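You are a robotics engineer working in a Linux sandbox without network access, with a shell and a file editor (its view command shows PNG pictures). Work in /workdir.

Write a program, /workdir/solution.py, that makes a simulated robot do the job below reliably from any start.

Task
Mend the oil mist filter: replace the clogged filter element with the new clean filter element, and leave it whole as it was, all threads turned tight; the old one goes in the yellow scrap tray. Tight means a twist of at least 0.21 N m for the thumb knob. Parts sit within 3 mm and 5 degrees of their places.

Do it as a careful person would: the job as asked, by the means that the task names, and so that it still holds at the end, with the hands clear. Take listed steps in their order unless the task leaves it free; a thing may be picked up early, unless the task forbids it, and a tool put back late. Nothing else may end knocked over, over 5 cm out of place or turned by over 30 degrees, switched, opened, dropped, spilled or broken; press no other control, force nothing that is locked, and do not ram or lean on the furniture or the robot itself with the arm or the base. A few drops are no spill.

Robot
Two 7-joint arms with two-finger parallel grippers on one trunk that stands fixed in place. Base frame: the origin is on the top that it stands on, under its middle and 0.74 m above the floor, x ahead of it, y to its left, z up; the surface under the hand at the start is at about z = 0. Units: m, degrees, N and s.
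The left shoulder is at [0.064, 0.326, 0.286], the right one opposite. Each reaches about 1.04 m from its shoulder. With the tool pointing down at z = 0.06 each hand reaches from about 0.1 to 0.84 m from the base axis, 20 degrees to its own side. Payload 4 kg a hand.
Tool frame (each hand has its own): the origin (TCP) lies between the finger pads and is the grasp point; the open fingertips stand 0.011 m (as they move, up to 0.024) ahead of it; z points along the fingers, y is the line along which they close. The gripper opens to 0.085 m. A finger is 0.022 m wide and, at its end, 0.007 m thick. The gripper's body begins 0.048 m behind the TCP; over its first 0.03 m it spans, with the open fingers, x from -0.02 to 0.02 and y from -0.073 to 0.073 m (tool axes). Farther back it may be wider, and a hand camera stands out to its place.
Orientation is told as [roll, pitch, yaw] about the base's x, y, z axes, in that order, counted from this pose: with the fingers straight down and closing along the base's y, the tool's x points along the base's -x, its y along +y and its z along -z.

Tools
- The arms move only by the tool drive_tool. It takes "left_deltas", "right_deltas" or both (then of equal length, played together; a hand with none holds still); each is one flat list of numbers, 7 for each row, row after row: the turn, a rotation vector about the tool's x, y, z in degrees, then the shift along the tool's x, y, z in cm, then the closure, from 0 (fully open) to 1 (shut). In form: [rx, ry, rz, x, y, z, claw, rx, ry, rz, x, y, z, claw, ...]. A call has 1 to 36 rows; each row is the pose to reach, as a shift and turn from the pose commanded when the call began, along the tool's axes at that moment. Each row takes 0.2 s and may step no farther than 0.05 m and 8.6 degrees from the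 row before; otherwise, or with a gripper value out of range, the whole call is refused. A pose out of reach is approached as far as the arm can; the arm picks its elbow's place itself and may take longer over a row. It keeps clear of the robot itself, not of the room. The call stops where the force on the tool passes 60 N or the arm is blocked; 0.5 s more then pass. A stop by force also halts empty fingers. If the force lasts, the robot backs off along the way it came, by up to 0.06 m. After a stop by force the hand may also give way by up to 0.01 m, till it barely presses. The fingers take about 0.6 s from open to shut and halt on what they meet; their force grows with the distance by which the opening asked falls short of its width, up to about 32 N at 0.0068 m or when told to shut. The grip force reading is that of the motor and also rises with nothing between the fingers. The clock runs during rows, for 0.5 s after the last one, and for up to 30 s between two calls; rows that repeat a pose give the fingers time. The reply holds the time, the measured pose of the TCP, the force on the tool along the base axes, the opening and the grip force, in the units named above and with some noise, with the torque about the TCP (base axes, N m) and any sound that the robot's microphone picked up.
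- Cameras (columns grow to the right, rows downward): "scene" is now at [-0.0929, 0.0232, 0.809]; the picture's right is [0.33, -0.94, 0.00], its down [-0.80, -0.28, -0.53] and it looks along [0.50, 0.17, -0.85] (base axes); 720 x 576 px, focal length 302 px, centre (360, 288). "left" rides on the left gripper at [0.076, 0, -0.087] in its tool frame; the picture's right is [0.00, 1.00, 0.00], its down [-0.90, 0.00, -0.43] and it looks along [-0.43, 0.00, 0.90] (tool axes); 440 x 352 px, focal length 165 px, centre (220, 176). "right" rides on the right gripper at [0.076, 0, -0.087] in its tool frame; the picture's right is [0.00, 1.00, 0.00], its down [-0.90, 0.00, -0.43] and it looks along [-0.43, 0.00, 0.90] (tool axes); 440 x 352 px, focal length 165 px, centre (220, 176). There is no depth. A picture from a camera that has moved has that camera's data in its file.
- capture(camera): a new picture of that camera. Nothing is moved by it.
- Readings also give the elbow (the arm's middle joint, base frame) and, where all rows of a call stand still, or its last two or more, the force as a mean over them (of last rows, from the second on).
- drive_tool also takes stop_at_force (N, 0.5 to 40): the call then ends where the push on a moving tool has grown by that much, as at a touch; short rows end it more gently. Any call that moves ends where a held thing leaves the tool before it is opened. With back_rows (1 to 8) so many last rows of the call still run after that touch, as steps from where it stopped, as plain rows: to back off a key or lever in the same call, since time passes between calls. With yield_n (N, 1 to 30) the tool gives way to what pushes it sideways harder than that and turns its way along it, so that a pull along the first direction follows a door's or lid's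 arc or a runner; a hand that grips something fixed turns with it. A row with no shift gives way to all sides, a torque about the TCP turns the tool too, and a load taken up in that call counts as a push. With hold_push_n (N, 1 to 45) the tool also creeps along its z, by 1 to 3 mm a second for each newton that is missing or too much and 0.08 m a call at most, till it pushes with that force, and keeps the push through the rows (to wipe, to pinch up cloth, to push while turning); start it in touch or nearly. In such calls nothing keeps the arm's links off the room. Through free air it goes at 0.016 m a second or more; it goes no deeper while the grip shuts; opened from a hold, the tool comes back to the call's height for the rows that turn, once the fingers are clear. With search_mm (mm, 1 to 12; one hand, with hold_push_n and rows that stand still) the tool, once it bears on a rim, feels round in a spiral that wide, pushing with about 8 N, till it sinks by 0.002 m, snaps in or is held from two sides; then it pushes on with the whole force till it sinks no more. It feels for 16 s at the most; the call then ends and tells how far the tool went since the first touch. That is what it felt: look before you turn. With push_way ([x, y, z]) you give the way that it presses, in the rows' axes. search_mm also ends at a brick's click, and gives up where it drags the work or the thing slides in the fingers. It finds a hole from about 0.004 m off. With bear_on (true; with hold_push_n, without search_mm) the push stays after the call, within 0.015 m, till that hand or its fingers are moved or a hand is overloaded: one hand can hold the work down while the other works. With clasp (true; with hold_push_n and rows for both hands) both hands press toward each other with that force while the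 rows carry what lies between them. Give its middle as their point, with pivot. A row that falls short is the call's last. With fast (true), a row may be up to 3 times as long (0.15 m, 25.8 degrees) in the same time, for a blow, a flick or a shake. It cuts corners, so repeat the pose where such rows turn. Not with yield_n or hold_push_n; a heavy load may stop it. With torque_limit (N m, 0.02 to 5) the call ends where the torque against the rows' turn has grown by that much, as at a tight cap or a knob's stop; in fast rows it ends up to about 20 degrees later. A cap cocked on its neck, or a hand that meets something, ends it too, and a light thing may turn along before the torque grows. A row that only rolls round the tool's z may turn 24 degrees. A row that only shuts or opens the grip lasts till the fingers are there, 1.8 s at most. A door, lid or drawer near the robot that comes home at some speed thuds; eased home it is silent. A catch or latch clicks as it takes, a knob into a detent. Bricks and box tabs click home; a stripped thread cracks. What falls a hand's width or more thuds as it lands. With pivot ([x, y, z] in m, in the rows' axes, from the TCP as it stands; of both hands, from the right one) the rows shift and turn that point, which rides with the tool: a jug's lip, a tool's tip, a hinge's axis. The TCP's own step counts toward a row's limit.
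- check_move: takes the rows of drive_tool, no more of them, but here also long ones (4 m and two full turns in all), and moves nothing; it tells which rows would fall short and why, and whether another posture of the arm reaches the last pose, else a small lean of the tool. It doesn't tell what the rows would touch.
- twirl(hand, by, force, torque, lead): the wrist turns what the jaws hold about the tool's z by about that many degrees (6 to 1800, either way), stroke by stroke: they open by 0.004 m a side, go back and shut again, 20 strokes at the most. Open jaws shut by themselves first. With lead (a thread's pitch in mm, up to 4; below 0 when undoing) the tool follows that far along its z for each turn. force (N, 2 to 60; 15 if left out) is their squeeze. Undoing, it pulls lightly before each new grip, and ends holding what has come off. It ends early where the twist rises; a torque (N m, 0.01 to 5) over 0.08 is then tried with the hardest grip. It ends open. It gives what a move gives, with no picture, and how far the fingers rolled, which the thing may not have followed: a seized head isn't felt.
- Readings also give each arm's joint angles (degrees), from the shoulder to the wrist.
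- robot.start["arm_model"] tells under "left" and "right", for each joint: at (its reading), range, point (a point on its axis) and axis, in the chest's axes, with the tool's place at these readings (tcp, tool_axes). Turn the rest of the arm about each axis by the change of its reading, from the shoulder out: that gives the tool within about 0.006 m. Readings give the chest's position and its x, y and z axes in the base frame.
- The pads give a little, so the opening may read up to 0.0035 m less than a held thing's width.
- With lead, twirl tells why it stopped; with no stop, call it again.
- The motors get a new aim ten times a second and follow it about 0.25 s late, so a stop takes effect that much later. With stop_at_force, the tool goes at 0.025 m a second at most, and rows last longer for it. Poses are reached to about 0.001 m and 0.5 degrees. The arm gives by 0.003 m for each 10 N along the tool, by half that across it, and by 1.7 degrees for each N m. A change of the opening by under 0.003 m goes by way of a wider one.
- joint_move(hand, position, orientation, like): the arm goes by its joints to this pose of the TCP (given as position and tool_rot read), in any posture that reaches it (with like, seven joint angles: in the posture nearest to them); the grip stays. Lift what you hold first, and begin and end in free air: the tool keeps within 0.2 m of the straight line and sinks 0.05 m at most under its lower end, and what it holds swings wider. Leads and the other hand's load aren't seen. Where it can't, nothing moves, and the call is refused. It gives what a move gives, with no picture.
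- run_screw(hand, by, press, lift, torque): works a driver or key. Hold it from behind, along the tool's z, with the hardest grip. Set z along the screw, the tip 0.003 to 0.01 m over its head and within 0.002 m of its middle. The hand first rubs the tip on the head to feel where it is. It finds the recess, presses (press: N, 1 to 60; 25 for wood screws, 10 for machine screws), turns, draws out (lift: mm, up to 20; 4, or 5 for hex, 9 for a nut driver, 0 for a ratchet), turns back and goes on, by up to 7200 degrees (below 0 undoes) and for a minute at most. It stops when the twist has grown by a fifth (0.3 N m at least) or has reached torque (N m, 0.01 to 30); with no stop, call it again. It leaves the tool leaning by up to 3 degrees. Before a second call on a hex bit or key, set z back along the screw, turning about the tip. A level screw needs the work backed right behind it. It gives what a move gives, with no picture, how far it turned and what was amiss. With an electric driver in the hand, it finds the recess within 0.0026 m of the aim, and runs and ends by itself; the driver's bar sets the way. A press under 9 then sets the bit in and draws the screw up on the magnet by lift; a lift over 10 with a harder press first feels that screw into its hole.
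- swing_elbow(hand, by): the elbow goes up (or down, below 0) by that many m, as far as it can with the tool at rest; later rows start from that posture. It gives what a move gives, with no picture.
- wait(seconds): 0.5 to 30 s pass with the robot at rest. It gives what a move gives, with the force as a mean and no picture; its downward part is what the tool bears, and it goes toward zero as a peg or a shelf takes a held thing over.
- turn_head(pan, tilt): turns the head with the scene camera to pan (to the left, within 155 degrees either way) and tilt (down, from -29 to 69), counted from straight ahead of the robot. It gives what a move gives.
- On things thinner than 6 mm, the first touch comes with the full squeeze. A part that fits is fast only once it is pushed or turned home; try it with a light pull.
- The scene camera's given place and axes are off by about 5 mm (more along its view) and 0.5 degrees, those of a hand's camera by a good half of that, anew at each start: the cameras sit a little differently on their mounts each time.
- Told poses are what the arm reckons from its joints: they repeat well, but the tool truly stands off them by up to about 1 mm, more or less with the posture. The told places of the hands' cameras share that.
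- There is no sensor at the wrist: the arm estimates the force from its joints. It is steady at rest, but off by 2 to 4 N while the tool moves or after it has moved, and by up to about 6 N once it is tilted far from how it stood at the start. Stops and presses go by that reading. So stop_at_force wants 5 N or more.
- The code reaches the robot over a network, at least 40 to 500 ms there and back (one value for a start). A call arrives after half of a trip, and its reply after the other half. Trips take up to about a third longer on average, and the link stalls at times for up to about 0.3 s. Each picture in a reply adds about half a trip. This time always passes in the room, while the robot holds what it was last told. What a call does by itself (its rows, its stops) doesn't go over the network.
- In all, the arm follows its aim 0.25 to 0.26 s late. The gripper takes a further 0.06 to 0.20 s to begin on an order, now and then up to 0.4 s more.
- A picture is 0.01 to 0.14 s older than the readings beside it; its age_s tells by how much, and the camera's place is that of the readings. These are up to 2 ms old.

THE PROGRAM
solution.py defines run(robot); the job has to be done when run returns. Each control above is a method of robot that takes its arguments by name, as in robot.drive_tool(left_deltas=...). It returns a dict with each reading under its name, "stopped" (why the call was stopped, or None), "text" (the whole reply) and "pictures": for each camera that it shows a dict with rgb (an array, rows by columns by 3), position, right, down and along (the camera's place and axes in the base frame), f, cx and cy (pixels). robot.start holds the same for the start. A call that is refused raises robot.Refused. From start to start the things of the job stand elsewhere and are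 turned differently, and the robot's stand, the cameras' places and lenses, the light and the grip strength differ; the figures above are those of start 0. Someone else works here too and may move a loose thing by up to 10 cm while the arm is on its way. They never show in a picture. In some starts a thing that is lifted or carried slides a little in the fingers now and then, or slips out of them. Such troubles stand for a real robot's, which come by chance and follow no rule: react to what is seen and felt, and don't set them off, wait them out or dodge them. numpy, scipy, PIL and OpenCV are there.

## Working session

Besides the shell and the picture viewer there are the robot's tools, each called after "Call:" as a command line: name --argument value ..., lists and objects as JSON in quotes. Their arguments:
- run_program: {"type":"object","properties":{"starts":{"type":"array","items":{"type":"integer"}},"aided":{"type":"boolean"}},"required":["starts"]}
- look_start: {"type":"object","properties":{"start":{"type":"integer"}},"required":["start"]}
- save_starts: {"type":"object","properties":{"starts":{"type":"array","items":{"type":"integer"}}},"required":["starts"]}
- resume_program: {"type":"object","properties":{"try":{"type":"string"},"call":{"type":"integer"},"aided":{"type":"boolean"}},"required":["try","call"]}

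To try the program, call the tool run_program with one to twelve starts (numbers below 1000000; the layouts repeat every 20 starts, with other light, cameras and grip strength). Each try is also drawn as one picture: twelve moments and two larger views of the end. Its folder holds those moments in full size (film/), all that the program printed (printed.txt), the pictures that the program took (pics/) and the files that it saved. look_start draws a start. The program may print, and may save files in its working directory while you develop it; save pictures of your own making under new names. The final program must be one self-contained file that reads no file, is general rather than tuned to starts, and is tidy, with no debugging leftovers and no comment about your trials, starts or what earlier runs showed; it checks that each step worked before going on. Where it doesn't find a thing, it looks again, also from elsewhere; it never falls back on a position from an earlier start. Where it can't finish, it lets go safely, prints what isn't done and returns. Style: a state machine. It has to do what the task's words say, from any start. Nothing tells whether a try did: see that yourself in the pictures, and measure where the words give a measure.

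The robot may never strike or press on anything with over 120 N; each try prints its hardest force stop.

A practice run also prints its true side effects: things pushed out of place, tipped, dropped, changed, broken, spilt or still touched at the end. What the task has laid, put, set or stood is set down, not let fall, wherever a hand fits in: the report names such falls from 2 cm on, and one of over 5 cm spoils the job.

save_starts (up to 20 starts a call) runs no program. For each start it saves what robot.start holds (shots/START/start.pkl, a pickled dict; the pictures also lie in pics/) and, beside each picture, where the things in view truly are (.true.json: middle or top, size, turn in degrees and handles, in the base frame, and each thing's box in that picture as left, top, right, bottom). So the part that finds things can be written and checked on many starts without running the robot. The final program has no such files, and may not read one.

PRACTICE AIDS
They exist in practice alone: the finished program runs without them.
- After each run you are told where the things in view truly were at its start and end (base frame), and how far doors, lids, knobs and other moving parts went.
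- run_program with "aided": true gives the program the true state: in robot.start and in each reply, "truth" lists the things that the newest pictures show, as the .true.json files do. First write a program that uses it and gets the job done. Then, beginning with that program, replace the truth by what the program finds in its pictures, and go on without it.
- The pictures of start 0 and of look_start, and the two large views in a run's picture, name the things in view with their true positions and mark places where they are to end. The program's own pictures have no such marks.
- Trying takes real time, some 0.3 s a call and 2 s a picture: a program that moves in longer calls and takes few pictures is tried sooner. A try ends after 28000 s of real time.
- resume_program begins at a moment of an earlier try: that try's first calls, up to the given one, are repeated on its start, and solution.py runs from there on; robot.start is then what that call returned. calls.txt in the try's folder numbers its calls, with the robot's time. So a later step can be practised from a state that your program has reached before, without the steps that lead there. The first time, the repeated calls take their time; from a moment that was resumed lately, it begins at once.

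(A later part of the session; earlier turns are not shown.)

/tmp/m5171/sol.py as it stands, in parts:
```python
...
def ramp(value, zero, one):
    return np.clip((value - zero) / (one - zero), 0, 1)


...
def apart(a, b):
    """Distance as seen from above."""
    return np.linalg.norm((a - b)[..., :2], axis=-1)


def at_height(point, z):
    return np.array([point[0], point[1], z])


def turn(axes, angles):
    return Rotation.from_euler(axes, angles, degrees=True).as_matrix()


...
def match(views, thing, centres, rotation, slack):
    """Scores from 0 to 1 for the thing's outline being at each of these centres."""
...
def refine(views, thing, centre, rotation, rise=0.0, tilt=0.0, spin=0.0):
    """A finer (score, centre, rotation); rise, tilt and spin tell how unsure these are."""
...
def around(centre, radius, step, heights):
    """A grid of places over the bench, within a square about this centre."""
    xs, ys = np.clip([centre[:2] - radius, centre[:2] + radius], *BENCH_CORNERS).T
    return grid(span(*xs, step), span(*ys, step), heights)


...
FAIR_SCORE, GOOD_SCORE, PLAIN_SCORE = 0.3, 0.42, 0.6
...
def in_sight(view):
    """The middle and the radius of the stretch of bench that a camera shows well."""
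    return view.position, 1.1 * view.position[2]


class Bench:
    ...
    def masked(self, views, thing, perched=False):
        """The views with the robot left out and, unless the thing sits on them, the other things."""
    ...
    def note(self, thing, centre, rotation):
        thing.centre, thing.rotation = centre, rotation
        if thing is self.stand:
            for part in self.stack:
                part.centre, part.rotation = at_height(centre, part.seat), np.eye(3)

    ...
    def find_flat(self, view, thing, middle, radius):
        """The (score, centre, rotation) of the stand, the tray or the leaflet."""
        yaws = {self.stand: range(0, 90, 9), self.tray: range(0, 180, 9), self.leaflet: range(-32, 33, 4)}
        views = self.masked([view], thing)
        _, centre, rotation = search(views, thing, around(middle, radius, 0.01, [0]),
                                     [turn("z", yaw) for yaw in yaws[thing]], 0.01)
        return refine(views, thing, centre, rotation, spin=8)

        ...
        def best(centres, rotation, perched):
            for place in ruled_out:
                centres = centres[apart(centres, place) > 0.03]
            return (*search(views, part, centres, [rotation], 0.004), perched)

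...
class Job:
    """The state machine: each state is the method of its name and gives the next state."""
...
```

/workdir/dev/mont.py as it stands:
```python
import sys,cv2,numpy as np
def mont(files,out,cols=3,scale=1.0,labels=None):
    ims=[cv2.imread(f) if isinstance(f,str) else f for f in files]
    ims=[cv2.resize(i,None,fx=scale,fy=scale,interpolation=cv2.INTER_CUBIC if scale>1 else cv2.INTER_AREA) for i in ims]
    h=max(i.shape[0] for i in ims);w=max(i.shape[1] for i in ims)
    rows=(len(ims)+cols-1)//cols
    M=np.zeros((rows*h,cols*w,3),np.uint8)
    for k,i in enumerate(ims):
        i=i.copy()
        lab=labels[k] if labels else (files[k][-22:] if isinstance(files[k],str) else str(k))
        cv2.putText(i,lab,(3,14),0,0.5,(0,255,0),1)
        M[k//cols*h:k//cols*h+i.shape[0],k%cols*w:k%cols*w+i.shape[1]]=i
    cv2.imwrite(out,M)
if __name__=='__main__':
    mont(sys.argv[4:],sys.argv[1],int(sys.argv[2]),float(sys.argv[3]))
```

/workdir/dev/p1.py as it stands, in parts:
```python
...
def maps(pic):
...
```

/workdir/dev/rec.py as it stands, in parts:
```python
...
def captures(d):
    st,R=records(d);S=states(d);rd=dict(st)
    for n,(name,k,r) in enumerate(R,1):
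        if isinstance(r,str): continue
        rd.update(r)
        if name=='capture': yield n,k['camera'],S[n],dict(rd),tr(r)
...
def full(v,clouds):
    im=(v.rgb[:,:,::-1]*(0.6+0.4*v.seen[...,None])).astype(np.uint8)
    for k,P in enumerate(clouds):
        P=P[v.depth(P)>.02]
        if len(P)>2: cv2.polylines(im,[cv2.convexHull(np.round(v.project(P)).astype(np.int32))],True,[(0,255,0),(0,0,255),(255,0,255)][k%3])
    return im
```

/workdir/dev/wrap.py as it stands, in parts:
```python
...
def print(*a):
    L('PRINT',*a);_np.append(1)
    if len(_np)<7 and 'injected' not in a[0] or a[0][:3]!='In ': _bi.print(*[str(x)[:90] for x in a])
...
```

```bash
cd /workdir; cat > dev/t18.py <<'E'
from rec import *
ims=[];labs=[]
for d in sorted(glob.glob('runs/01[012]_*')):
    try: c=next(c for c in captures(d) if c[1]=='scene')
    except Exception as e: print(d,e);continue
    class R:
        start=c[3];Refused=KeyError
        def capture(s,camera): return c[3]
    j=Job(R());b=j.bench;v=b.capture();o=[]
    for th,k,off in ((b.leaflet,'filter leaflet',90),(b.stand,'filter stand',0),(b.tray,'yellow scrap tray',0)):
        s,ce,ro=b.find_flat(v,th,*in_sight(v))
        t=c[4].get(k)
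        st=match(b.masked([v],th),th,at_height(t['centre'],0)[None],turn('z',t['yaw']+off),0.01)[0] if t else -1
        o.append(f"{th.name[:7]} {s:.2f} err {1000*apart(ce,np.array(t['centre'])) if t else -1:.0f} true {st:.2f}")
        if th is b.leaflet:
            o.append(f"yaw {t['yaw']+90:.0f} at {np.round(t['centre'][:2],2).tolist()}")
            if s<0.55: ims.append(full(v,[th.cloud@ro.T+ce,th.cloud@turn('z',t['yaw']+off).T+at_height(t['centre'],0)]));labs.append(d)
        if s>GOOD_SCORE: b.note(th,ce,ro)
    print(d[5:],*o)
mont(ims[:6],'v/a.png',2,labels=labs)
E
export OMP_NUM_THREADS=1; time python -W ignore dev/t18.py
```

```text
Traceback (most recent call last):
  File "/workdir/dev/t18.py", line 16, in <module>
    o.append(f"yaw {t['yaw']+90:.0f} at {np.round(t['centre'][:2],2).tolist()}")
                    ~^^^^^^^
TypeError: 'NoneType' object is not subscriptable

real	0m1.449s
user	0m1.040s
sys	0m0.114s
```

```bash
cd /workdir; sed -i 's/        if th is b.leaflet:/        if th is b.leaflet and t:/' dev/t18.py; export OMP_NUM_THREADS=1; time python -W ignore dev/t18.py
```

```text
010_start0 leaflet 0.55 err -1 true -1.00 filter  0.75 err 9 true 0.66 scrap t 0.90 err 6 true 0.94
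010_start1 leaflet 0.55 err -1 true -1.00 filter  0.74 err 10 true 0.64 scrap t 0.87 err 11 true 0.86
010_start14 leaflet 0.32 err -1 true -1.00 filter  0.74 err 18 true 0.41 scrap t 0.54 err 14 true 0.59
010_start15 leaflet 0.53 err -1 true -1.00 filter  0.83 err 2 true 0.89 scrap t 0.94 err 4 true 1.00
010_start17 leaflet 0.51 err -1 true -1.00 filter  0.84 err 10 true 0.68 scrap t 0.88 err 11 true 0.81
010_start19 leaflet 0.55 err 9 true 0.58 yaw 5 at [0.53, 0.14] filter  0.76 err 9 true 0.79 scrap t 0.94 err 7 true 0.92
010_start2 leaflet 0.54 err 10 true 0.63 yaw 0 at [0.58, 0.08] filter  0.82 err 5 true 0.87 scrap t 0.74 err 4 true 0.95
010_start3 leaflet 0.56 err -1 true -1.00 filter  0.84 err 11 true 0.68 scrap t 0.83 err 11 true 0.78
010_start4 leaflet 0.53 err -1 true -1.00 filter  0.83 err 8 true 0.76 scrap t 0.90 err 8 true 0.83
010_start5 leaflet 0.55 err 6 true 0.64 yaw 4 at [0.54, 0.13] filter  0.74 err 7 true 0.86 scrap t 0.93 err 8 true 0.96
010_start6 leaflet 0.45 err -1 true -1.00 filter  0.72 err 7 true 0.86 scrap t 0.75 err 7 true 0.90
010_start9 leaflet 0.24 err 42 true 0.55 yaw 0 at [0.52, 0.08] filter  0.77 err 2 true 0.89 scrap t 0.76 err 7 true 0.98
011_start10 leaflet 0.55 err -1 true -1.00 filter  0.80 err 3 true 0.89 scrap t 0.73 err 8 true 0.95
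011_start11 leaflet 0.47 err -1 true -1.00 filter  0.79 err 12 true 0.60 scrap t 0.91 err 14 true 0.60
011_start12 leaflet 0.54 err 15 true 0.46 yaw 1 at [0.57, 0.11] filter  0.72 err 11 true 0.70 scrap t 0.82 err 7 true 0.84
011_start13 leaflet 0.35 err 17 true 0.54 yaw -7 at [0.6, 0.09] filter  0.73 err 8 true 0.87 scrap t 0.90 err 4 true 0.98
011_start14 leaflet 0.32 err -1 true -1.00 filter  0.74 err 18 true 0.41 scrap t 0.58 err 13 true 0.60
011_start15 leaflet 0.53 err -1 true -1.00 filter  0.82 err 2 true 0.90 scrap t 0.94 err 4 true 1.00
011_start16 leaflet 0.53 err -1 true -1.00 filter  0.78 err 8 true 0.81 scrap t 0.90 err 9 true 0.82
011_start17 leaflet 0.50 err -1 true -1.00 filter  0.83 err 10 true 0.68 scrap t 0.88 err 11 true 0.82
011_start4 leaflet 0.54 err -1 true -1.00 filter  0.81 err 8 true 0.76 scrap t 0.88 err 9 true 0.83
011_start6 leaflet 0.45 err -1 true -1.00 filter  0.72 err 7 true 0.86 scrap t 0.76 err 7 true 0.91
011_start7 leaflet 0.55 err 13 true 0.57 yaw 6 at [0.54, 0.12] filter  0.79 err 7 true 0.78 scrap t 0.86 err 14 true 0.77
011_start8 leaflet 0.54 err -1 true -1.00 filter  0.71 err 4 true 0.89 scrap t 0.93 err 7 true 0.92
012_start0 leaflet 0.56 err -1 true -1.00 filter  0.75 err 9 true 0.66 scrap t 0.90 err 7 true 0.94
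012_start1 leaflet 0.54 err -1 true -1.00 filter  0.75 err 11 true 0.62 scrap t 0.85 err 11 true 0.86
012_start12 leaflet 0.54 err 16 true 0.46 yaw 1 at [0.57, 0.11] filter  0.71 err 11 true 0.72 scrap t 0.86 err 8 true 0.84
012_start14 leaflet 0.32 err -1 true -1.00 filter  0.74 err 18 true 0.41 scrap t 0.58 err 13 true 0.60
012_start15 leaflet 0.53 err -1 true -1.00 filter  0.83 err 2 true 0.90 scrap t 0.94 err 4 true 1.00
012_start18 leaflet 0.54 err -1 true -1.00 filter  0.73 err 13 true 0.32 scrap t 0.72 err 14 true 0.73
012_start3 leaflet 0.56 err -1 true -1.00 filter  0.84 err 12 true 0.68 scrap t 0.84 err 12 true 0.78
012_start5 leaflet 0.55 err 6 true 0.65 yaw 4 at [0.54, 0.13] filter  0.76 err 6 true 0.85 scrap t 0.94 err 8 true 0.96
012_start9 leaflet 0.55 err 2 true 0.55 yaw 0 at [0.52, 0.08] filter  0.77 err 2 true 0.89 scrap t 0.74 err 7 true 0.97
real	0m25.974s
user	0m24.411s
sys	0m0.764s
```

View /workdir/v/a.png

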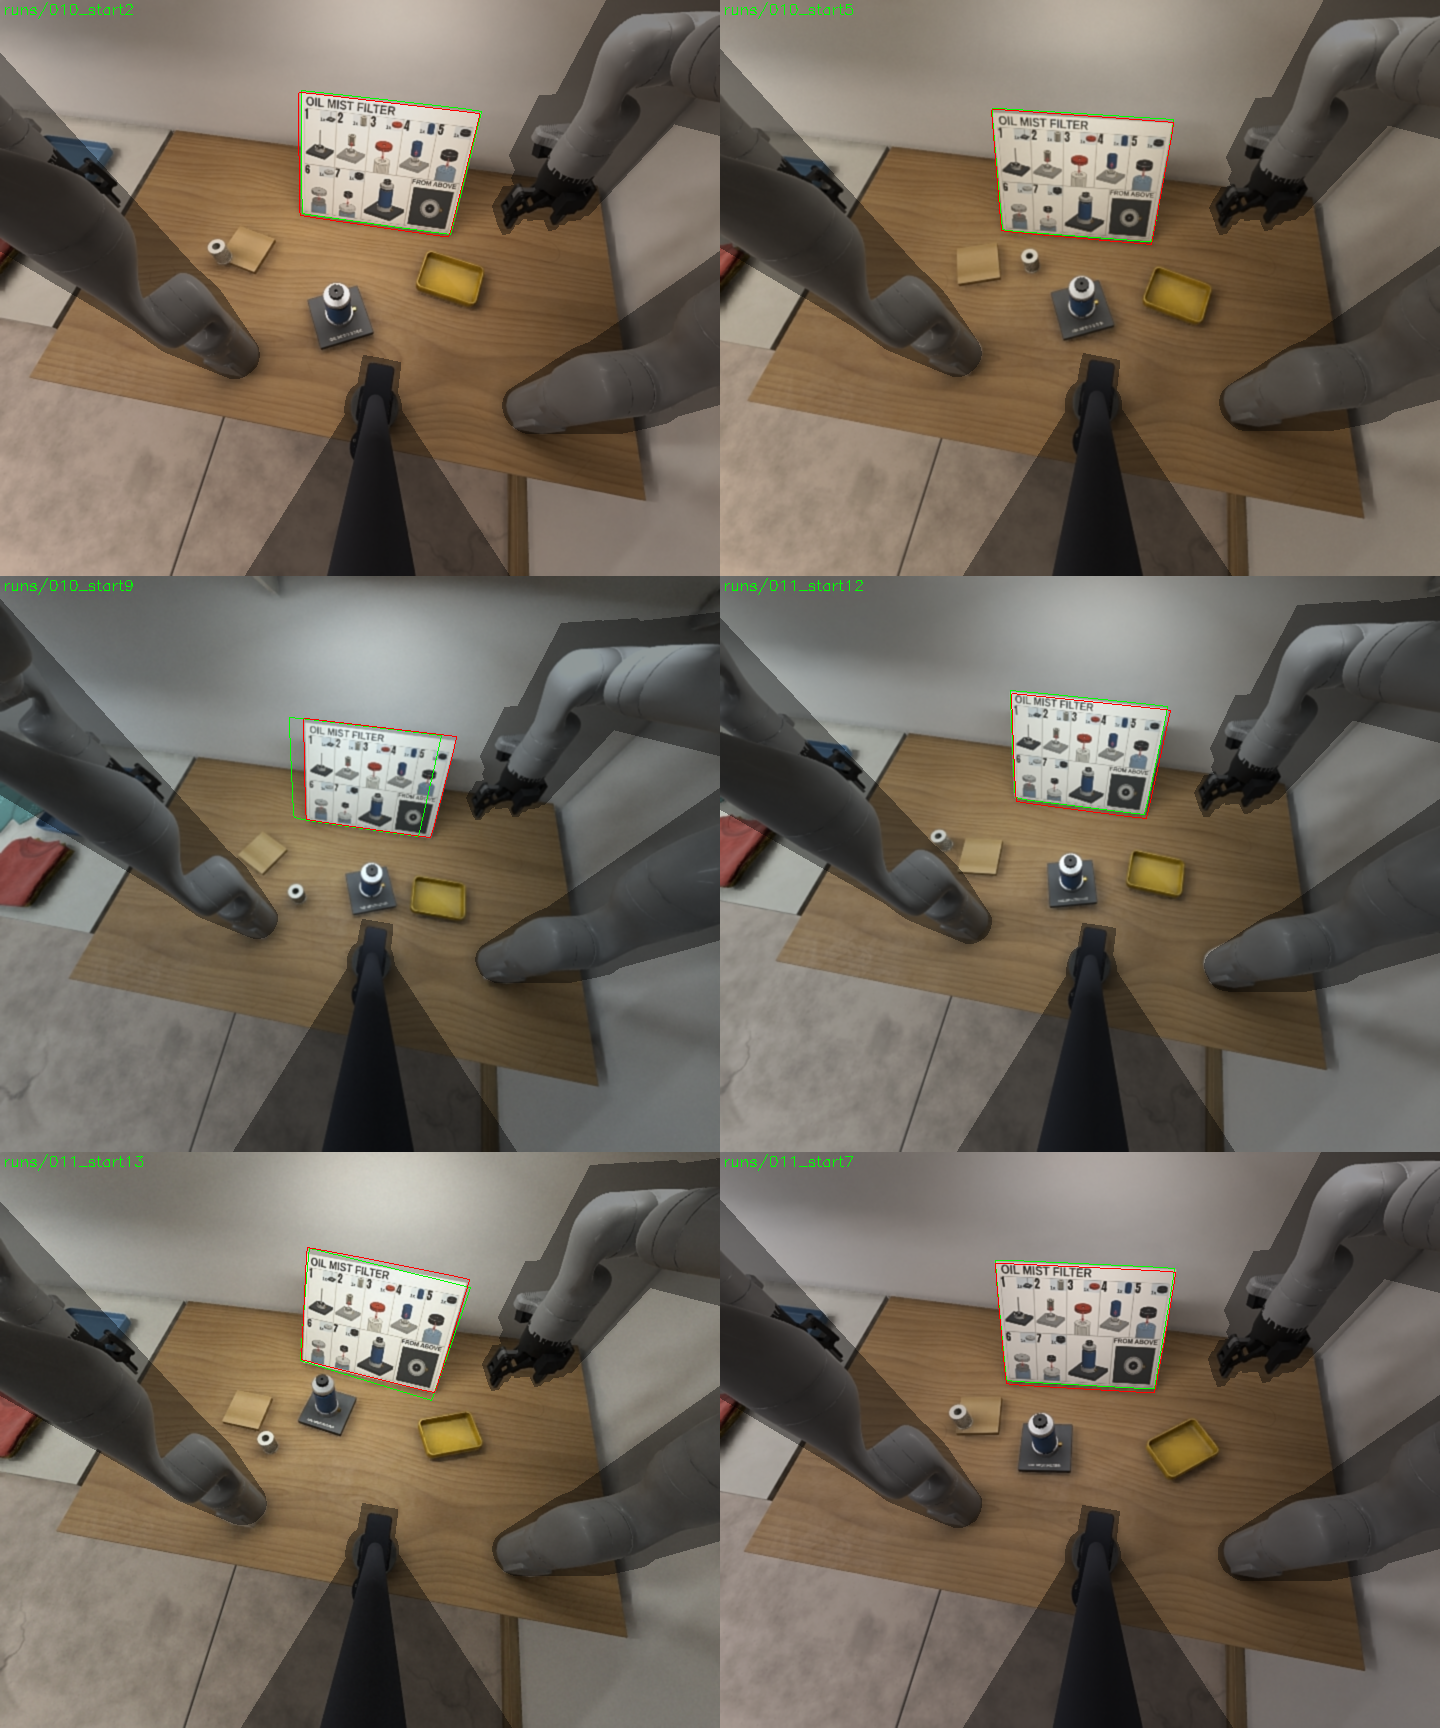

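```bash
cd /workdir; cat > dev/t19.py <<'E'
from rec import *
import time
ims=[];labs=[]
for d in ['runs/012_start14','runs/010_start9','runs/011_start13','runs/011_start6']:
    cs=list(captures(d));c=next(c for c in cs if c[1]=='scene')
    t=next(x[4]['filter leaflet'] for x in cs if 'filter leaflet' in x[4])
    class R:
        start=c[3];Refused=KeyError
        def capture(s,camera): return c[3]
    j=Job(R());b=j.bench;v=b.capture();th=b.leaflet
    s,ce,ro=b.find_flat(v,th,*in_sight(v))
    tc,trot=at_height(t['centre'],0),turn('z',t['yaw']+90)
    t0=time.time();C=around(*in_sight(v),0.01,[0]);best=max(((sc.max(),C[sc.argmax()],y) for y in range(-32,33,4) for sc in [match([v],th,C,turn('z',y),0.01)]),key=lambda x:x[0])
    print(d,s,ce*1000,'true',tc*1000,t['yaw']+90,'refined true',refine([v],th,tc,trot,spin=8)[0],'exh',best[0],best[1]*1000,best[2],time.time()-t0)
    ims.append(full(v,[th.cloud@ro.T+ce,th.cloud@trot.T+tc]));labs.append(d)
    if d.endswith(('14','13')): ims.append(np.uint8(np.dstack([v.maps['grey']*255]*3)));labs.append('grey')
mont(ims,'v/a.png',2,labels=labs)
E
export OMP_NUM_THREADS=1; time python -W ignore dev/t19.py
```

```text
runs/012_start14 0.31632653 [ 743.4 -168.3    0. ] true [499. 257.   0.] 9.0 refined true 0.4644089 exh 0.5972012 [500. 240.   0.] 8 1.1594438552856445
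runs/010_start9 0.24096508 [518.7 118.6   0. ] true [521.  77.   0.] 0.0 refined true 0.5481506 exh 0.6322108 [510.  70.   0.] 0 1.0887093544006348
runs/011_start13 0.35334828 [587.3  86.2   0. ] true [604.  87.   0.] -7.0 refined true 0.50769705 exh 0.5537217 [600.  90.   0.] -8 1.087015151977539
runs/011_start6 0.45309323 [579.1 295.7   0. ] true [586. 305.   0.] -3.0 refined true 0.45463172 exh 0.56357884 [570. 300.   0.] -4 1.1015422344207764
real	0m5.757s
user	0m5.941s
sys	0m0.252s
```

View /workdir/v/a.png

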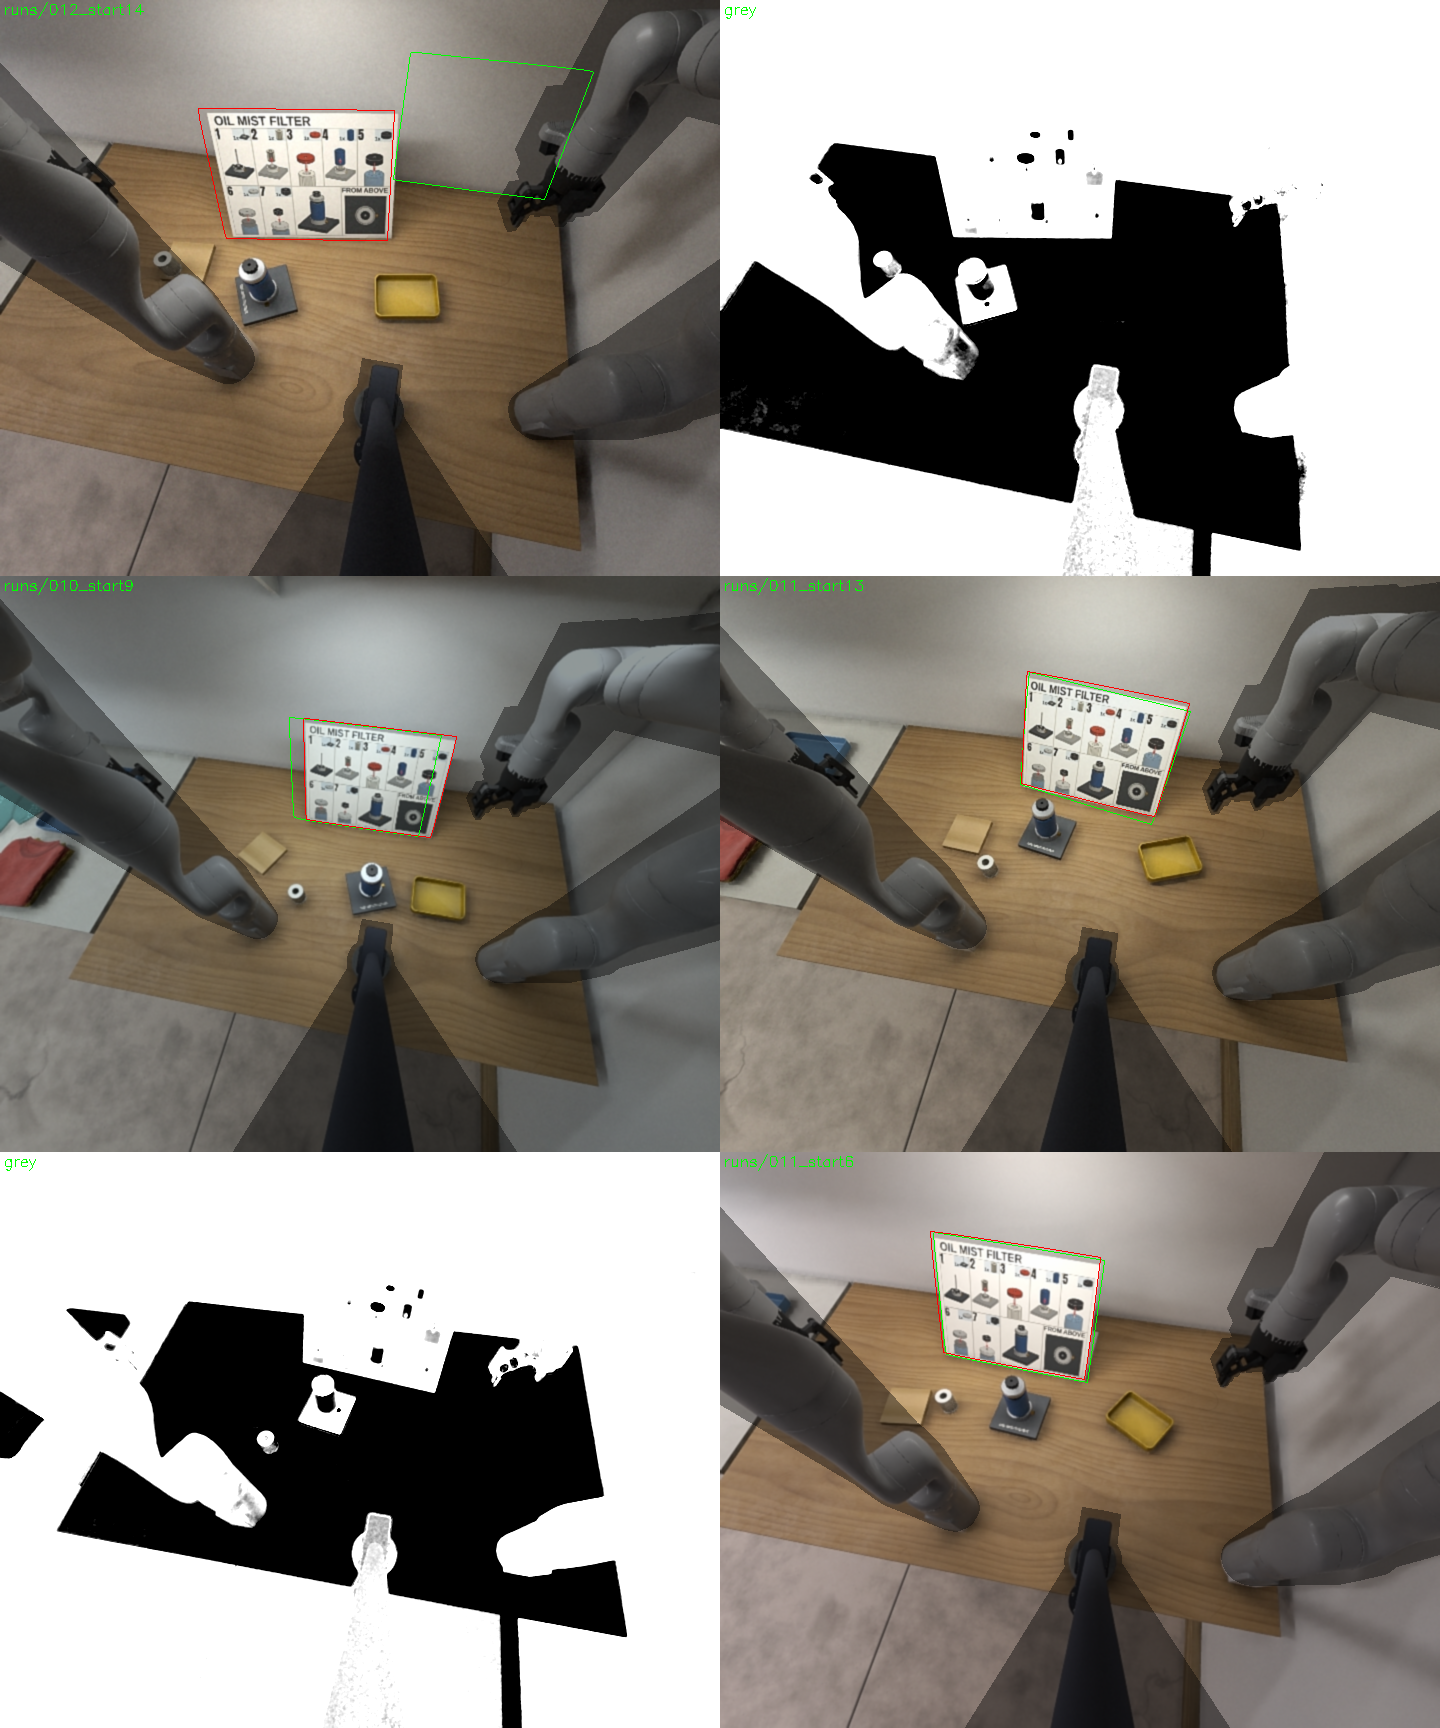

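```bash
cd /workdir; cat > dev/t19.py <<'E'
from rec import *
import time
seen=set()
for d in sorted(glob.glob('runs/01[012]_*')):
    n=d.split('start')[1]
    if n in seen: continue
    seen.add(n)
    cs=list(captures(d));c=next(c for c in cs if c[1]=='scene')
    t=next((x[4]['filter leaflet'] for x in cs if 'filter leaflet' in x[4]),None)
    if not t: continue
    class R:
        start=c[3];Refused=KeyError
        def capture(s,camera): return c[3]
    j=Job(R());b=j.bench;v=b.capture();th=b.leaflet
    tc,trot=at_height(t['centre'],0),turn('z',t['yaw']+90)
    g=v.log[...,1];w=np.median(g[v.maps['grey']<.1]);cl=cv2.morphologyEx(g,cv2.MORPH_CLOSE,np.ones((11,11),np.uint8))
    v.maps['w1']=np.float32(v.maps['grey']*ramp(g-w,.2,.7));v.maps['w2']=np.float32(v.maps['grey']*ramp(cl-w,.2,.7))
    o=[]
    for col in ('grey','w1','w2'):
        th.colour=col
        C=around(*in_sight(v),0.01,[0]);Y=list(range(-32,33,4));S=np.array([match([v],th,C,turn('z',y),0.01) for y in Y]);k,i=np.unravel_index(S.argmax(),S.shape)
        s,ce,ro=refine([v],th,C[i],turn('z',Y[k]),spin=8)
        o.append(f'{col} {S.max():.2f} false {S[:,apart(C,tc)>.06].max():.2f} ref {s:.2f} err {1000*apart(ce,tc):.0f} |')
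    print(n,*o,'paper',round(float(np.percentile(g,99.5)-w),2))
E
export OMP_NUM_THREADS=1; time python -W ignore dev/t19.py
```

```text
0 grey 0.58 false 0.35 ref 0.55 err 14 | w1 0.48 false 0.25 ref 0.53 err 11 | w2 0.59 false 0.31 ref 0.58 err 13 | paper 0.81
1 grey 0.59 false 0.28 ref 0.55 err 12 | w1 0.53 false 0.26 ref 0.49 err 11 | w2 0.58 false 0.28 ref 0.54 err 11 | paper 0.87
14 grey 0.60 false 0.33 ref 0.46 err 18 | w1 0.47 false 0.25 ref 0.31 err 18 | w2 0.50 false 0.30 ref 0.35 err 18 | paper 0.87
15 grey 0.60 false 0.31 ref 0.53 err 5 | w1 0.50 false 0.24 ref 0.43 err 5 | w2 0.54 false 0.27 ref 0.49 err 5 | paper 0.86
17 grey 0.58 false 0.34 ref 0.51 err 12 | w1 0.52 false 0.27 ref 0.42 err 12 | w2 0.59 false 0.30 ref 0.50 err 12 | paper 0.8
19 grey 0.63 false 0.32 ref 0.55 err 9 | w1 0.51 false 0.24 ref 0.49 err 8 | w2 0.55 false 0.28 ref 0.51 err 9 | paper 0.85
2 grey 0.65 false 0.34 ref 0.54 err 10 | w1 0.52 false 0.25 ref 0.51 err 8 | w2 0.61 false 0.30 ref 0.56 err 9 | paper 0.77
3 grey 0.60 false 0.32 ref 0.56 err 11 | w1 0.49 false 0.28 ref 0.50 err 11 | w2 0.57 false 0.32 ref 0.53 err 11 | paper 0.9
4 grey 0.61 false 0.34 ref 0.53 err 10 | w1 0.54 false 0.27 ref 0.52 err 9 | w2 0.59 false 0.30 ref 0.56 err 9 | paper 0.84
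5 grey 0.59 false 0.34 ref 0.54 err 7 | w1 0.46 false 0.22 ref 0.38 err 9 | w2 0.52 false 0.28 ref 0.45 err 8 | paper 0.84
6 grey 0.56 false 0.33 ref 0.45 err 12 | w1 0.46 false 0.24 ref 0.38 err 5 | w2 0.48 false 0.28 ref 0.42 err 7 | paper 0.83
9 grey 0.63 false 0.34 ref 0.55 err 2 | w1 0.45 false 0.23 ref 0.43 err 1 | w2 0.51 false 0.24 ref 0.49 err 2 | paper 0.92
10 grey 0.60 false 0.33 ref 0.55 err 1 | w1 0.52 false 0.27 ref 0.51 err 1 | w2 0.60 false 0.29 ref 0.55 err 1 | paper 0.84
11 grey 0.59 false 0.35 ref 0.47 err 13 | w1 0.45 false 0.28 ref 0.34 err 13 | w2 0.49 false 0.29 ref 0.41 err 13 | paper 0.85
12 grey 0.62 false 0.33 ref 0.54 err 16 | w1 0.47 false 0.28 ref 0.49 err 10 | w2 0.61 false 0.29 ref 0.59 err 15 | paper 0.82
13 grey 0.55 false 0.29 ref 0.51 err 5 | w1 0.44 false 0.26 ref 0.37 err 5 | w2 0.54 false 0.27 ref 0.46 err 5 | paper 0.79
16 grey 0.59 false 0.31 ref 0.53 err 12 | w1 0.49 false 0.28 ref 0.47 err 12 | w2 0.57 false 0.30 ref 0.54 err 12 | paper 0.75
7 grey 0.61 false 0.35 ref 0.55 err 13 | w1 0.48 false 0.24 ref 0.33 err 5 | w2 0.55 false 0.27 ref 0.42 err 1 | paper 0.85
8 grey 0.60 false 0.31 ref 0.54 err 4 | w1 0.50 false 0.27 ref 0.44 err 4 | w2 0.57 false 0.28 ref 0.50 err 4 | paper 0.83
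18 grey 0.59 false 0.35 ref 0.54 err 15 | w1 0.47 false 0.27 ref 0.47 err 15 | w2 0.58 false 0.30 ref 0.53 err 15 | paper 0.83
real	1m7.040s
user	1m11.961s
sys	0m1.680s
```

```bash
cd /workdir; grep -n -E "FAULT|PRINT" runs/012_start9/log.txt | head -20; n=$(grep -n "fell short" runs/012_start9/log.txt | head -1 | cut -d: -f1); sed -n "$((n-22)),$((n+14))p" runs/012_start9/log.txt | cut -c1-260
```

```text
216:FAULT ('drop', 'clean', 'ROD', 'stand', (0, 0.03), 0.19, 40)
225:PRINT In lift: injected drop
311:FAULT ('drop', 'seal', 'ROD', 'stand', (0, 0.02), 0.19, 40)
319:PRINT In lift: injected drop
356:PRINT In lift: a part left the fingers
382:PRINT In approach: the right arm fell short of its aim
408:PRINT In approach: the right arm fell short of its aim
433:PRINT In approach: the right arm fell short of its aim
458:PRINT In approach: the right arm fell short of its aim
490:PRINT In lift: a part left the fingers
496:PRINT In recover: the right arm fell short of its aim
502:PRINT In recover: the right arm fell short of its aim
508:PRINT In recover: the right arm fell short of its aim
514:PRINT In recover: the right arm fell short of its aim
520:PRINT In recover: the right arm fell short of its aim
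526:PRINT In recover: the right arm fell short of its aim
527:PRINT In recover: this was tried too often
531:PRINT While letting go: the right arm fell short of its aim
532:PRINT Not done: fit the seal disc on the filter; fit the filter housing on the filter; fit the charcoal disc on the filter; fit the vent hood on the filter; fit the thumb knob on the filter; put the clogged filter element in the scrap tray.
290    R drive ([0.0, 0.0, 0.0, -7.09, -0.02, -12.34, 0.27], 5) stop_at_force=15 -> t 553 [-0.0377, 0.3358, 0.1907] [0.0, -29.9, 7.2] F [-1.8, 1.2, -0.3] Tz -0.26 w 0.062 j3 -50  ["right joints allow a turn about the tool's z of: [50.0, -60.0]"]
291    R swing by=0.3 -> t 554 [-0.0375, 0.3359, 0.19] [-0.1, -29.9, 7.2] F [-1.8, 0.7, -0.3] Tz -0.22 w 0.062 j3 -50  ['right hand out of reach, approached as far as the arm can: row 1']
292    R drive ([9.99, 5.48, 38.98, -14.54, -23.99, 6.68, 0.0], 12) -> t 557 [0.1507, 0.1174, 0.2056] [8.8, -21.1, -35.5] F [-1.6, 0.2, 0.0] Tz -0.17 w 0.0852 j3 -59  ["right joints allow a turn about the tool's z of: [240.0, -170.0]"]
293    R swing by=0.3 -> t 559 [0.1505, 0.1175, 0.2055] [8.8, -21.2, -35.6] F [-0.5, 0.6, -0.8] Tz -0.05 w 0.0852 j3 -27  ['right hand out of reach, approached as far as the arm can: row 1']
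294    R drive ([18.48, 3.15, 80.39, -27.59, -7.04, 6.71, 0.0], 12) -> t 562 [0.3477, -0.0972, 0.2329] [7.5, -3.4, -116.2] F [-0.3, 0.8, 0.0] Tz -0.02 w 0.0852 j3 -9  ["right joints allow a turn about the tool's z of: [200.0, -220.0]"]
295    R drive ([8.48, 0.07, 47.94, -12.18, 8.25, 0.09, 0.0], 7) -> t 564 [0.3672, -0.2414, 0.2499] [0.1, 0.2, -164.0] F [0.0, 1.6, 0.3] Tz 0.03 w 0.0852 j3 5  ["right joints allow a turn about the tool's z of: [180.0, -180.0]"]
296    R turn_ pan=10 tilt=64 -> t 566 [0.3674, -0.241, 0.2498] [0.2, 0.1, -163.9] F [0.1, 1.0, 0.2] Tz 0.13 w 0.0852 j3 4  
297   capture scene true [-0.025, 0.35, 0.005] [0.0, 0.009] tilt 180 yaw 179.0 stand [0.208, 0.033] -70.0
== STUDY seal disc ROD [-0.0366  0.3366  0.0045] [0. 0. 1.] stand [0.2073 0.0335 0.    ] hold None rt 511
298    R drive ([0.14, 0.06, -36.52, -1.19, -25.48, 2.57, 0.0], 12) -> t 569 [0.2862, 0.0012, 0.2238] [0.1, -0.2, -127.8] F [0.4, 0.4, -0.2] Tz 0.05 w 0.0852 j3 -11  ["right joints allow a turn about the tool's z of: [240.0, -250.0]"]
299    R drive ([0.02, 0.24, -36.93, -4.96, -30.34, 2.68, 0.0], 12) -> t 572 [0.0154, 0.146, 0.1975] [0.0, 0.1, -90.6] F [1.4, 0.5, 0.0] Tz 0.1 w 0.0852 j3 -24  ["right joints allow a turn about the tool's z of: [190.0, -230.0]"]
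300    R drive ([0.01, -0.1, -8.86, 16.42, -13.09, 0.78, 0.0], 9) -> t 575 [-0.1136, 0.3123, 0.1904] [-0.2, -0.1, -81.7] F [0.7, -0.3, 0.3] Tz 0.09 w 0.0852 j3 -22  ["right joints allow a turn about the tool's z of: [80.0, -200.0]"]
301   capture right true [-0.025, 0.35, 0.005] [0.0, 0.009] tilt 180 yaw 179.0 stand [0.208, 0.033] -70.0
302    R drive ([-0.2, 0.1, 0.04, -9.07, 0.96, 0.05, 0.0], 4) -> t 577 [-0.0906, 0.223, 0.1896] [-0.1, 0.3, -81.8] F [-1.5, 2.1, 0.4] Tz 0.08 w 0.0852 j3 -24  ["right joints allow a turn about the tool's z of: [110.0, -220.0]"]
303   capture right true [-0.025, 0.35, 0.005] [0.0, 0.009] tilt 180 yaw 179.0 stand [0.208, 0.033] -70.0
== APPROACH seal disc ROD [-0.0254  0.3501  0.0045] [0. 0. 1.] stand [0.2073 0.0335 0.    ] hold None rt 520
304    R drive ([-16.04, -6.97, -49.72, -6.96, 4.41, -0.07, 0.0], 12) -> t 582 [-0.0383, 0.1609, 0.19] [11.5, -12.6, -32.8] F [-0.6, 1.2, 0.6] Tz 0.07 w 0.0852 j3 -30  ["right joints allow a turn about the tool's z of: [30.0, -180.0]"]
305    R drive ([-3.56, -12.82, -38.76, 6.36, 11.94, 0.98, 0.0], 12) -> t 585 [-0.027, 0.296, 0.1908] [0.1, -30.0, 7.0] F [-1.0, 0.3, -0.6] Tz 0.05 w 0.0852 j3 -33  ["right joints allow a turn about the tool's z of: [30.0, -60.0]"]
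306    R drive ([0.02, 0.0, -0.15, 0.27, 5.35, -0.05, 0.0], 2) -> t 587 [-0.0356, 0.34, 0.1899] [0.1, -30.0, 6.9] F [-1.7, 0.9, 0.1] Tz -0.05 w 0.0852 j3 -48  ["right hand out of reach, approached as far as the arm can: row 2 (row 2: the arm would meet the rob
307    R swing by=0.3 -> t 588 [-0.0355, 0.34, 0.1899] [0.2, -30.0, 6.9] F [-0.8, 0.8, 0.0] Tz -0.03 w 0.0852 j3 -48  ['right hand out of reach, approached as far as the arm can: row 1']
308    R drive ([0.07, 0.0, -0.23, -0.04, 0.87, 0.02, 0.0], 1) -> t 589 [-0.0355, 0.34, 0.1898] [0.2, -30.0, 6.9] F [-0.5, 0.4, -0.6] Tz 0.02 w 0.0852 j3 -48  ["right hand out of reach, approached as far as the arm can: row 1 (row 1: the arm would meet the rob
309    R drive ([0.07, 0.0, -0.23, -0.05, 0.87, 0.01, 0.0], 1) -> t 590 [-0.0355, 0.34, 0.1898] [0.2, -30.0, 6.9] F [-0.9, 0.6, -0.9] Tz 0.03 w 0.0852 j3 -48  ["right hand out of reach, approached as far as the arm can: row 1 (row 1: the arm would meet the rob
PRINT In approach: the right arm fell short of its aim
== RECOVER seal disc ROD [-0.0254  0.3501  0.0045] [0. 0. 1.] stand [0.2073 0.0335 0.    ] hold None rt 528
310    R wait seconds=1.5 -> t 592 [-0.0355, 0.34, 0.1898] [0.2, -30.0, 6.9] F [-0.7, 0.9, -0.2] Tz 0.03 w 0.0852 j3 -48  
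311    R drive ([0.0, 0.0, 0.0, 0.0, 0.0, 0.0, 0.27], 1) -> t 593 [-0.0355, 0.34, 0.1898] [0.2, -30.0, 6.9] F [-0.9, 0.9, -0.3] Tz 0.01 w 0.0624 j3 -48  ["right joints allow a turn about the tool's z of: [0.0, -50.0]"]
312    R swing by=0.3 -> t 594 [-0.0356, 0.34, 0.1898] [0.2, -30.0, 6.9] F [-1.0, 1.1, -0.5] Tz 0.0 w 0.0624 j3 -48  ['right hand out of reach, approached as far as the arm can: row 1']
313    R drive ([10.12, 5.41, 38.91, -14.53, -24.38, 6.63, 0.0], 12) -> t 598 [0.1531, 0.1177, 0.2049] [8.8, -21.3, -35.7] F [-1.6, 0.1, -0.5] Tz 0.05 w 0.0852 j3 -56  ["right joints allow a turn about the tool's z of: [240.0, -170.0]"]
314    R swing by=0.3 -> t 600 [0.1528, 0.118, 0.2053] [8.8, -21.4, -35.7] F [-1.4, 0.3, -0.2] Tz 0.0 w 0.0852 j3 -13  ['right hand out of reach, approached as far as the arm can: row 1']
315    R drive ([18.56, 3.32, 80.37, -27.46, -7.18, 6.75, 0.0], 12) -> t 603 [0.3476, -0.0972, 0.2327] [7.5, -3.6, -116.3] F [-1.7, 1.0, -0.9] Tz 0.05 w 0.0852 j3 8  ["right joints allow a turn about the tool's z of: [270.0, -170.0]"]
316    R drive ([8.56, 0.26, 47.85, -12.16, 8.28, 0.11, 0.0], 7) -> t 605 [0.3681, -0.2422, 0.2497] [-0.1, 0.2, -164.2] F [0.3, 1.0, -0.2] Tz -0.01 w 0.0852 j3 21  ["right joints allow a turn about the tool's z of: [180.0, -170.0]"]
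317    R turn_ pan=10 tilt=64 -> t 606 [0.3683, -0.2416, 0.2495] [0.1, 0.1, -164.0] F [0.8, 0.6, -0.1] Tz 0.03 w 0.0852 j3 21  
318   capture scene true [-0.025, 0.35, 0.005] [0.0, 0.009] tilt 180 yaw 179.0 stand [0.208, 0.033] -70.0
== STUDY seal disc ROD [-0.0254  0.3501  0.0045] [0. 0. 1.] stand [0.2073 0.0335 0.    ] hold None rt 537
319    R drive ([0.1, 0.01, -36.08, -1.02, -25.27, 2.6, 0.0], 12) -> t 610 [0.2888, -0.0013, 0.2239] [-0.1, -0.3, -128.0] F [0.4, 0.6, 0.4] Tz 0.05 w 0.0852 j3 5  ["right joints allow a turn about the tool's z of: [240.0, -250.0]"]
320    R drive ([-0.2, 0.27, -36.15, -4.46, -30.07, 2.8, 0.0], 12) -> t 613 [0.024, 0.1478, 0.1963] [0.4, 0.2, -91.7] F [0.8, 0.4, -0.2] Tz -0.08 w 0.0852 j3 -9  ["right joints allow a turn about the tool's z of: [190.0, -230.0]"]
321    R drive ([0.41, -0.17, -8.87, 16.31, -13.05, 0.6, 0.0], 9) -> t 616 [-0.1009, 0.3148, 0.1909] [-0.2, 0.0, -82.8] F [0.5, -0.9, 0.9] Tz 0.01 w 0.0852 j3 -9  ["right joints allow a turn about the tool's z of: [20.0, -190.0]"]
```

```bash
cd /workdir; grep -n -E "FAULT|PRINT" runs/012_start0/log.txt | head -20; n=$(grep -n "blocked" runs/012_start0/log.txt | head -1 | cut -d: -f1); sed -n "$((n-14)),$((n+8))p" runs/012_start0/log.txt | cut -c1-260
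```

```text
188:FAULT ('drop', 'housing', 'TABLE', 'tray', (0, 0.05), 0.21, 0)
196:PRINT In lift: injected drop
215:PRINT In study: the right arm was stopped: stopped in row 12 (right hand): the arm was blocked (hand on something outside); the commanded pose is now the measured one
230:PRINT In study: the right arm was stopped: stopped in row 12 (right hand): the arm was blocked (hand on something outside); the commanded pose is now the measured one
269:PRINT In search: the filter housing was not found
272:PRINT Not done: stand the filter housing on the table; stand the seal disc on the table; put the clogged filter element in the scrap tray; fit the clean filter element on the filter; fit the seal disc on the filter; fit the filter housing on the filter; fit the charcoal disc on the filter; fit the vent hood on the filter; fit the thumb knob on the filter.
== STUDY filter housing TABLE [ 0.3413 -0.1032  0.038 ] [0. 0. 1.] stand [0.2569 0.0862 0.    ] hold None rt 331
167    R drive ([0.2, -0.4, -0.08, -9.01, 7.0, 2.93, 0.0], 5) -> t 330 [0.315, -0.2147, 0.1903] [-0.2, 0.0, -141.2] F [-0.6, -1.4, -1.2] Tz -0.04 w 0.0853 j3 31  ["right joints allow a turn about the tool's z of: [280.0, -160.0]"]
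168   capture right true [0.704, -0.309, 0.029] [-0.012, 0.069] tilt 90 yaw -66.0 stand [0.258, 0.086] -46.0
169    R drive ([-0.2, -0.0, -0.08, 0.03, -14.03, 0.08, 0.0], 9) -> t 333 [0.227, -0.1052, 0.1897] [0.1, -0.1, -141.2] F [-0.6, 0.1, 0.3] Tz -0.06 w 0.0853 j3 18  ["right joints allow a turn about the tool's z of: [170.0, -190.0]"]
170   capture right true [0.704, -0.309, 0.029] [-0.012, 0.069] tilt 90 yaw -66.0 stand [0.258, 0.086] -46.0
171    R drive ([0.1, 0.1, -0.08, 9.03, 7.01, -0.03, 0.0], 5) -> t 334 [0.3423, -0.1025, 0.19] [-0.2, -0.2, -141.2] F [0.4, -1.4, -0.5] Tz 0.02 w 0.0853 j3 26  ["right joints allow a turn about the tool's z of: [250.0, -180.0]"]
172   capture right true [0.704, -0.309, 0.029] [-0.012, 0.069] tilt 90 yaw -66.0 stand [0.258, 0.086] -46.0
== SEARCH filter housing TABLE [ 0.3413 -0.1032  0.038 ] [0. 0. 1.] stand [0.2569 0.0862 0.    ] hold None rt 341
173    R drive ([-0.16, 0.24, 22.8, -6.76, 12.42, -6.02, 0.0], 6) -> t 340 [0.3671, -0.2419, 0.2506] [0.1, 0.4, -163.9] F [0.1, -0.9, 2.1] Tz 0.08 w 0.0853 j3 35  ["right joints allow a turn about the tool's z of: [260.0, -170.0]"]
174    R turn_ pan=10 tilt=64 -> t 342 [0.3671, -0.2415, 0.2504] [0.2, 0.3, -163.8] F [-0.2, -0.7, 1.9] Tz 0.05 w 0.0853 j3 35  
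175   capture scene true [0.704, -0.309, 0.029] [-0.012, 0.069] tilt 90 yaw -66.0 stand [0.258, 0.086] -46.0
176   capture right true [0.704, -0.309, 0.029] [-0.012, 0.069] tilt 90 yaw -66.0 stand [0.258, 0.086] -46.0
177   capture left true [0.704, -0.309, 0.029] [-0.012, 0.069] tilt 90 yaw -66.0 stand [0.258, 0.086] -46.0
== STUDY filter housing TABLE [ 0.7113 -0.3024  0.0432] [-0.8858 -0.0215  0.4636] stand [0.2569 0.0862 0.    ] hold None rt 353
178    R drive ([0.16, -0.32, 13.78, 33.23, 7.66, 6.24, 0.0], 12) -> t 351 [0.6452, -0.215, 0.2117] [-2.3, -4.0, -178.6] F [-1.9, -2.5, 2.6] Tz 0.0 w 0.0853 j3 35 stopped in row 12 (right hand): the arm was blocked (hand on something outside); the commanded po
PRINT In study: the right arm was stopped: stopped in row 12 (right hand): the arm was blocked (hand on something outside); the commanded pose is now the measured one
== RECOVER filter housing TABLE [ 0.7113 -0.3024  0.0432] [-0.8858 -0.0215  0.4636] stand [0.2569 0.0862 0.    ] hold None rt 355
179    R wait seconds=1.5 -> t 353 [0.6427, -0.2131, 0.2106] [-1.9, -5.8, -177.5] F [0.2, -1.4, 0.8] Tz 0.06 w 0.0853 j3 35  ['stops so far: 1']
180    R drive ([0.0, 0.0, 0.0, 0.0, 0.0, 0.0, 0.11], 1) -> t 354 [0.6427, -0.2131, 0.2106] [-1.9, -5.8, -177.5] F [0.1, -1.0, 0.3] Tz 0.09 w 0.0763 j3 35  ["right joints allow a turn about the tool's z of: [190.0, -190.0]", 'stops so far: 1']
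181    R swing by=0.3 -> t 355 [0.6429, -0.2133, 0.2109] [-1.9, -5.7, -177.5] F [-0.7, -0.7, -0.3] Tz 0.02 w 0.0763 j3 29  ['right hand out of reach, approached as far as the arm can: row 1', 'stops so far: 1']
182    R drive ([-2.56, 5.45, -13.58, -27.87, 1.6, -1.2, 0.0], 10) -> t 358 [0.3678, -0.2425, 0.2504] [0.2, 0.1, -164.0] F [0.0, -0.5, 0.2] Tz -0.05 w 0.0853 j3 27  ["right joints allow a turn about the tool's z of: [180.0, -170.0]", 'stops so far: 1']
183    R turn_ pan=10 tilt=64 -> t 359 [0.3682, -0.2422, 0.2503] [0.2, -0.2, -164.1] F [0.3, -0.2, 0.4] Tz -0.1 w 0.0853 j3 27  ['stops so far: 1']
184   capture scene true [0.704, -0.309, 0.029] [-0.012, 0.069] tilt 90 yaw -66.0 stand [0.258, 0.086] -46.0
```

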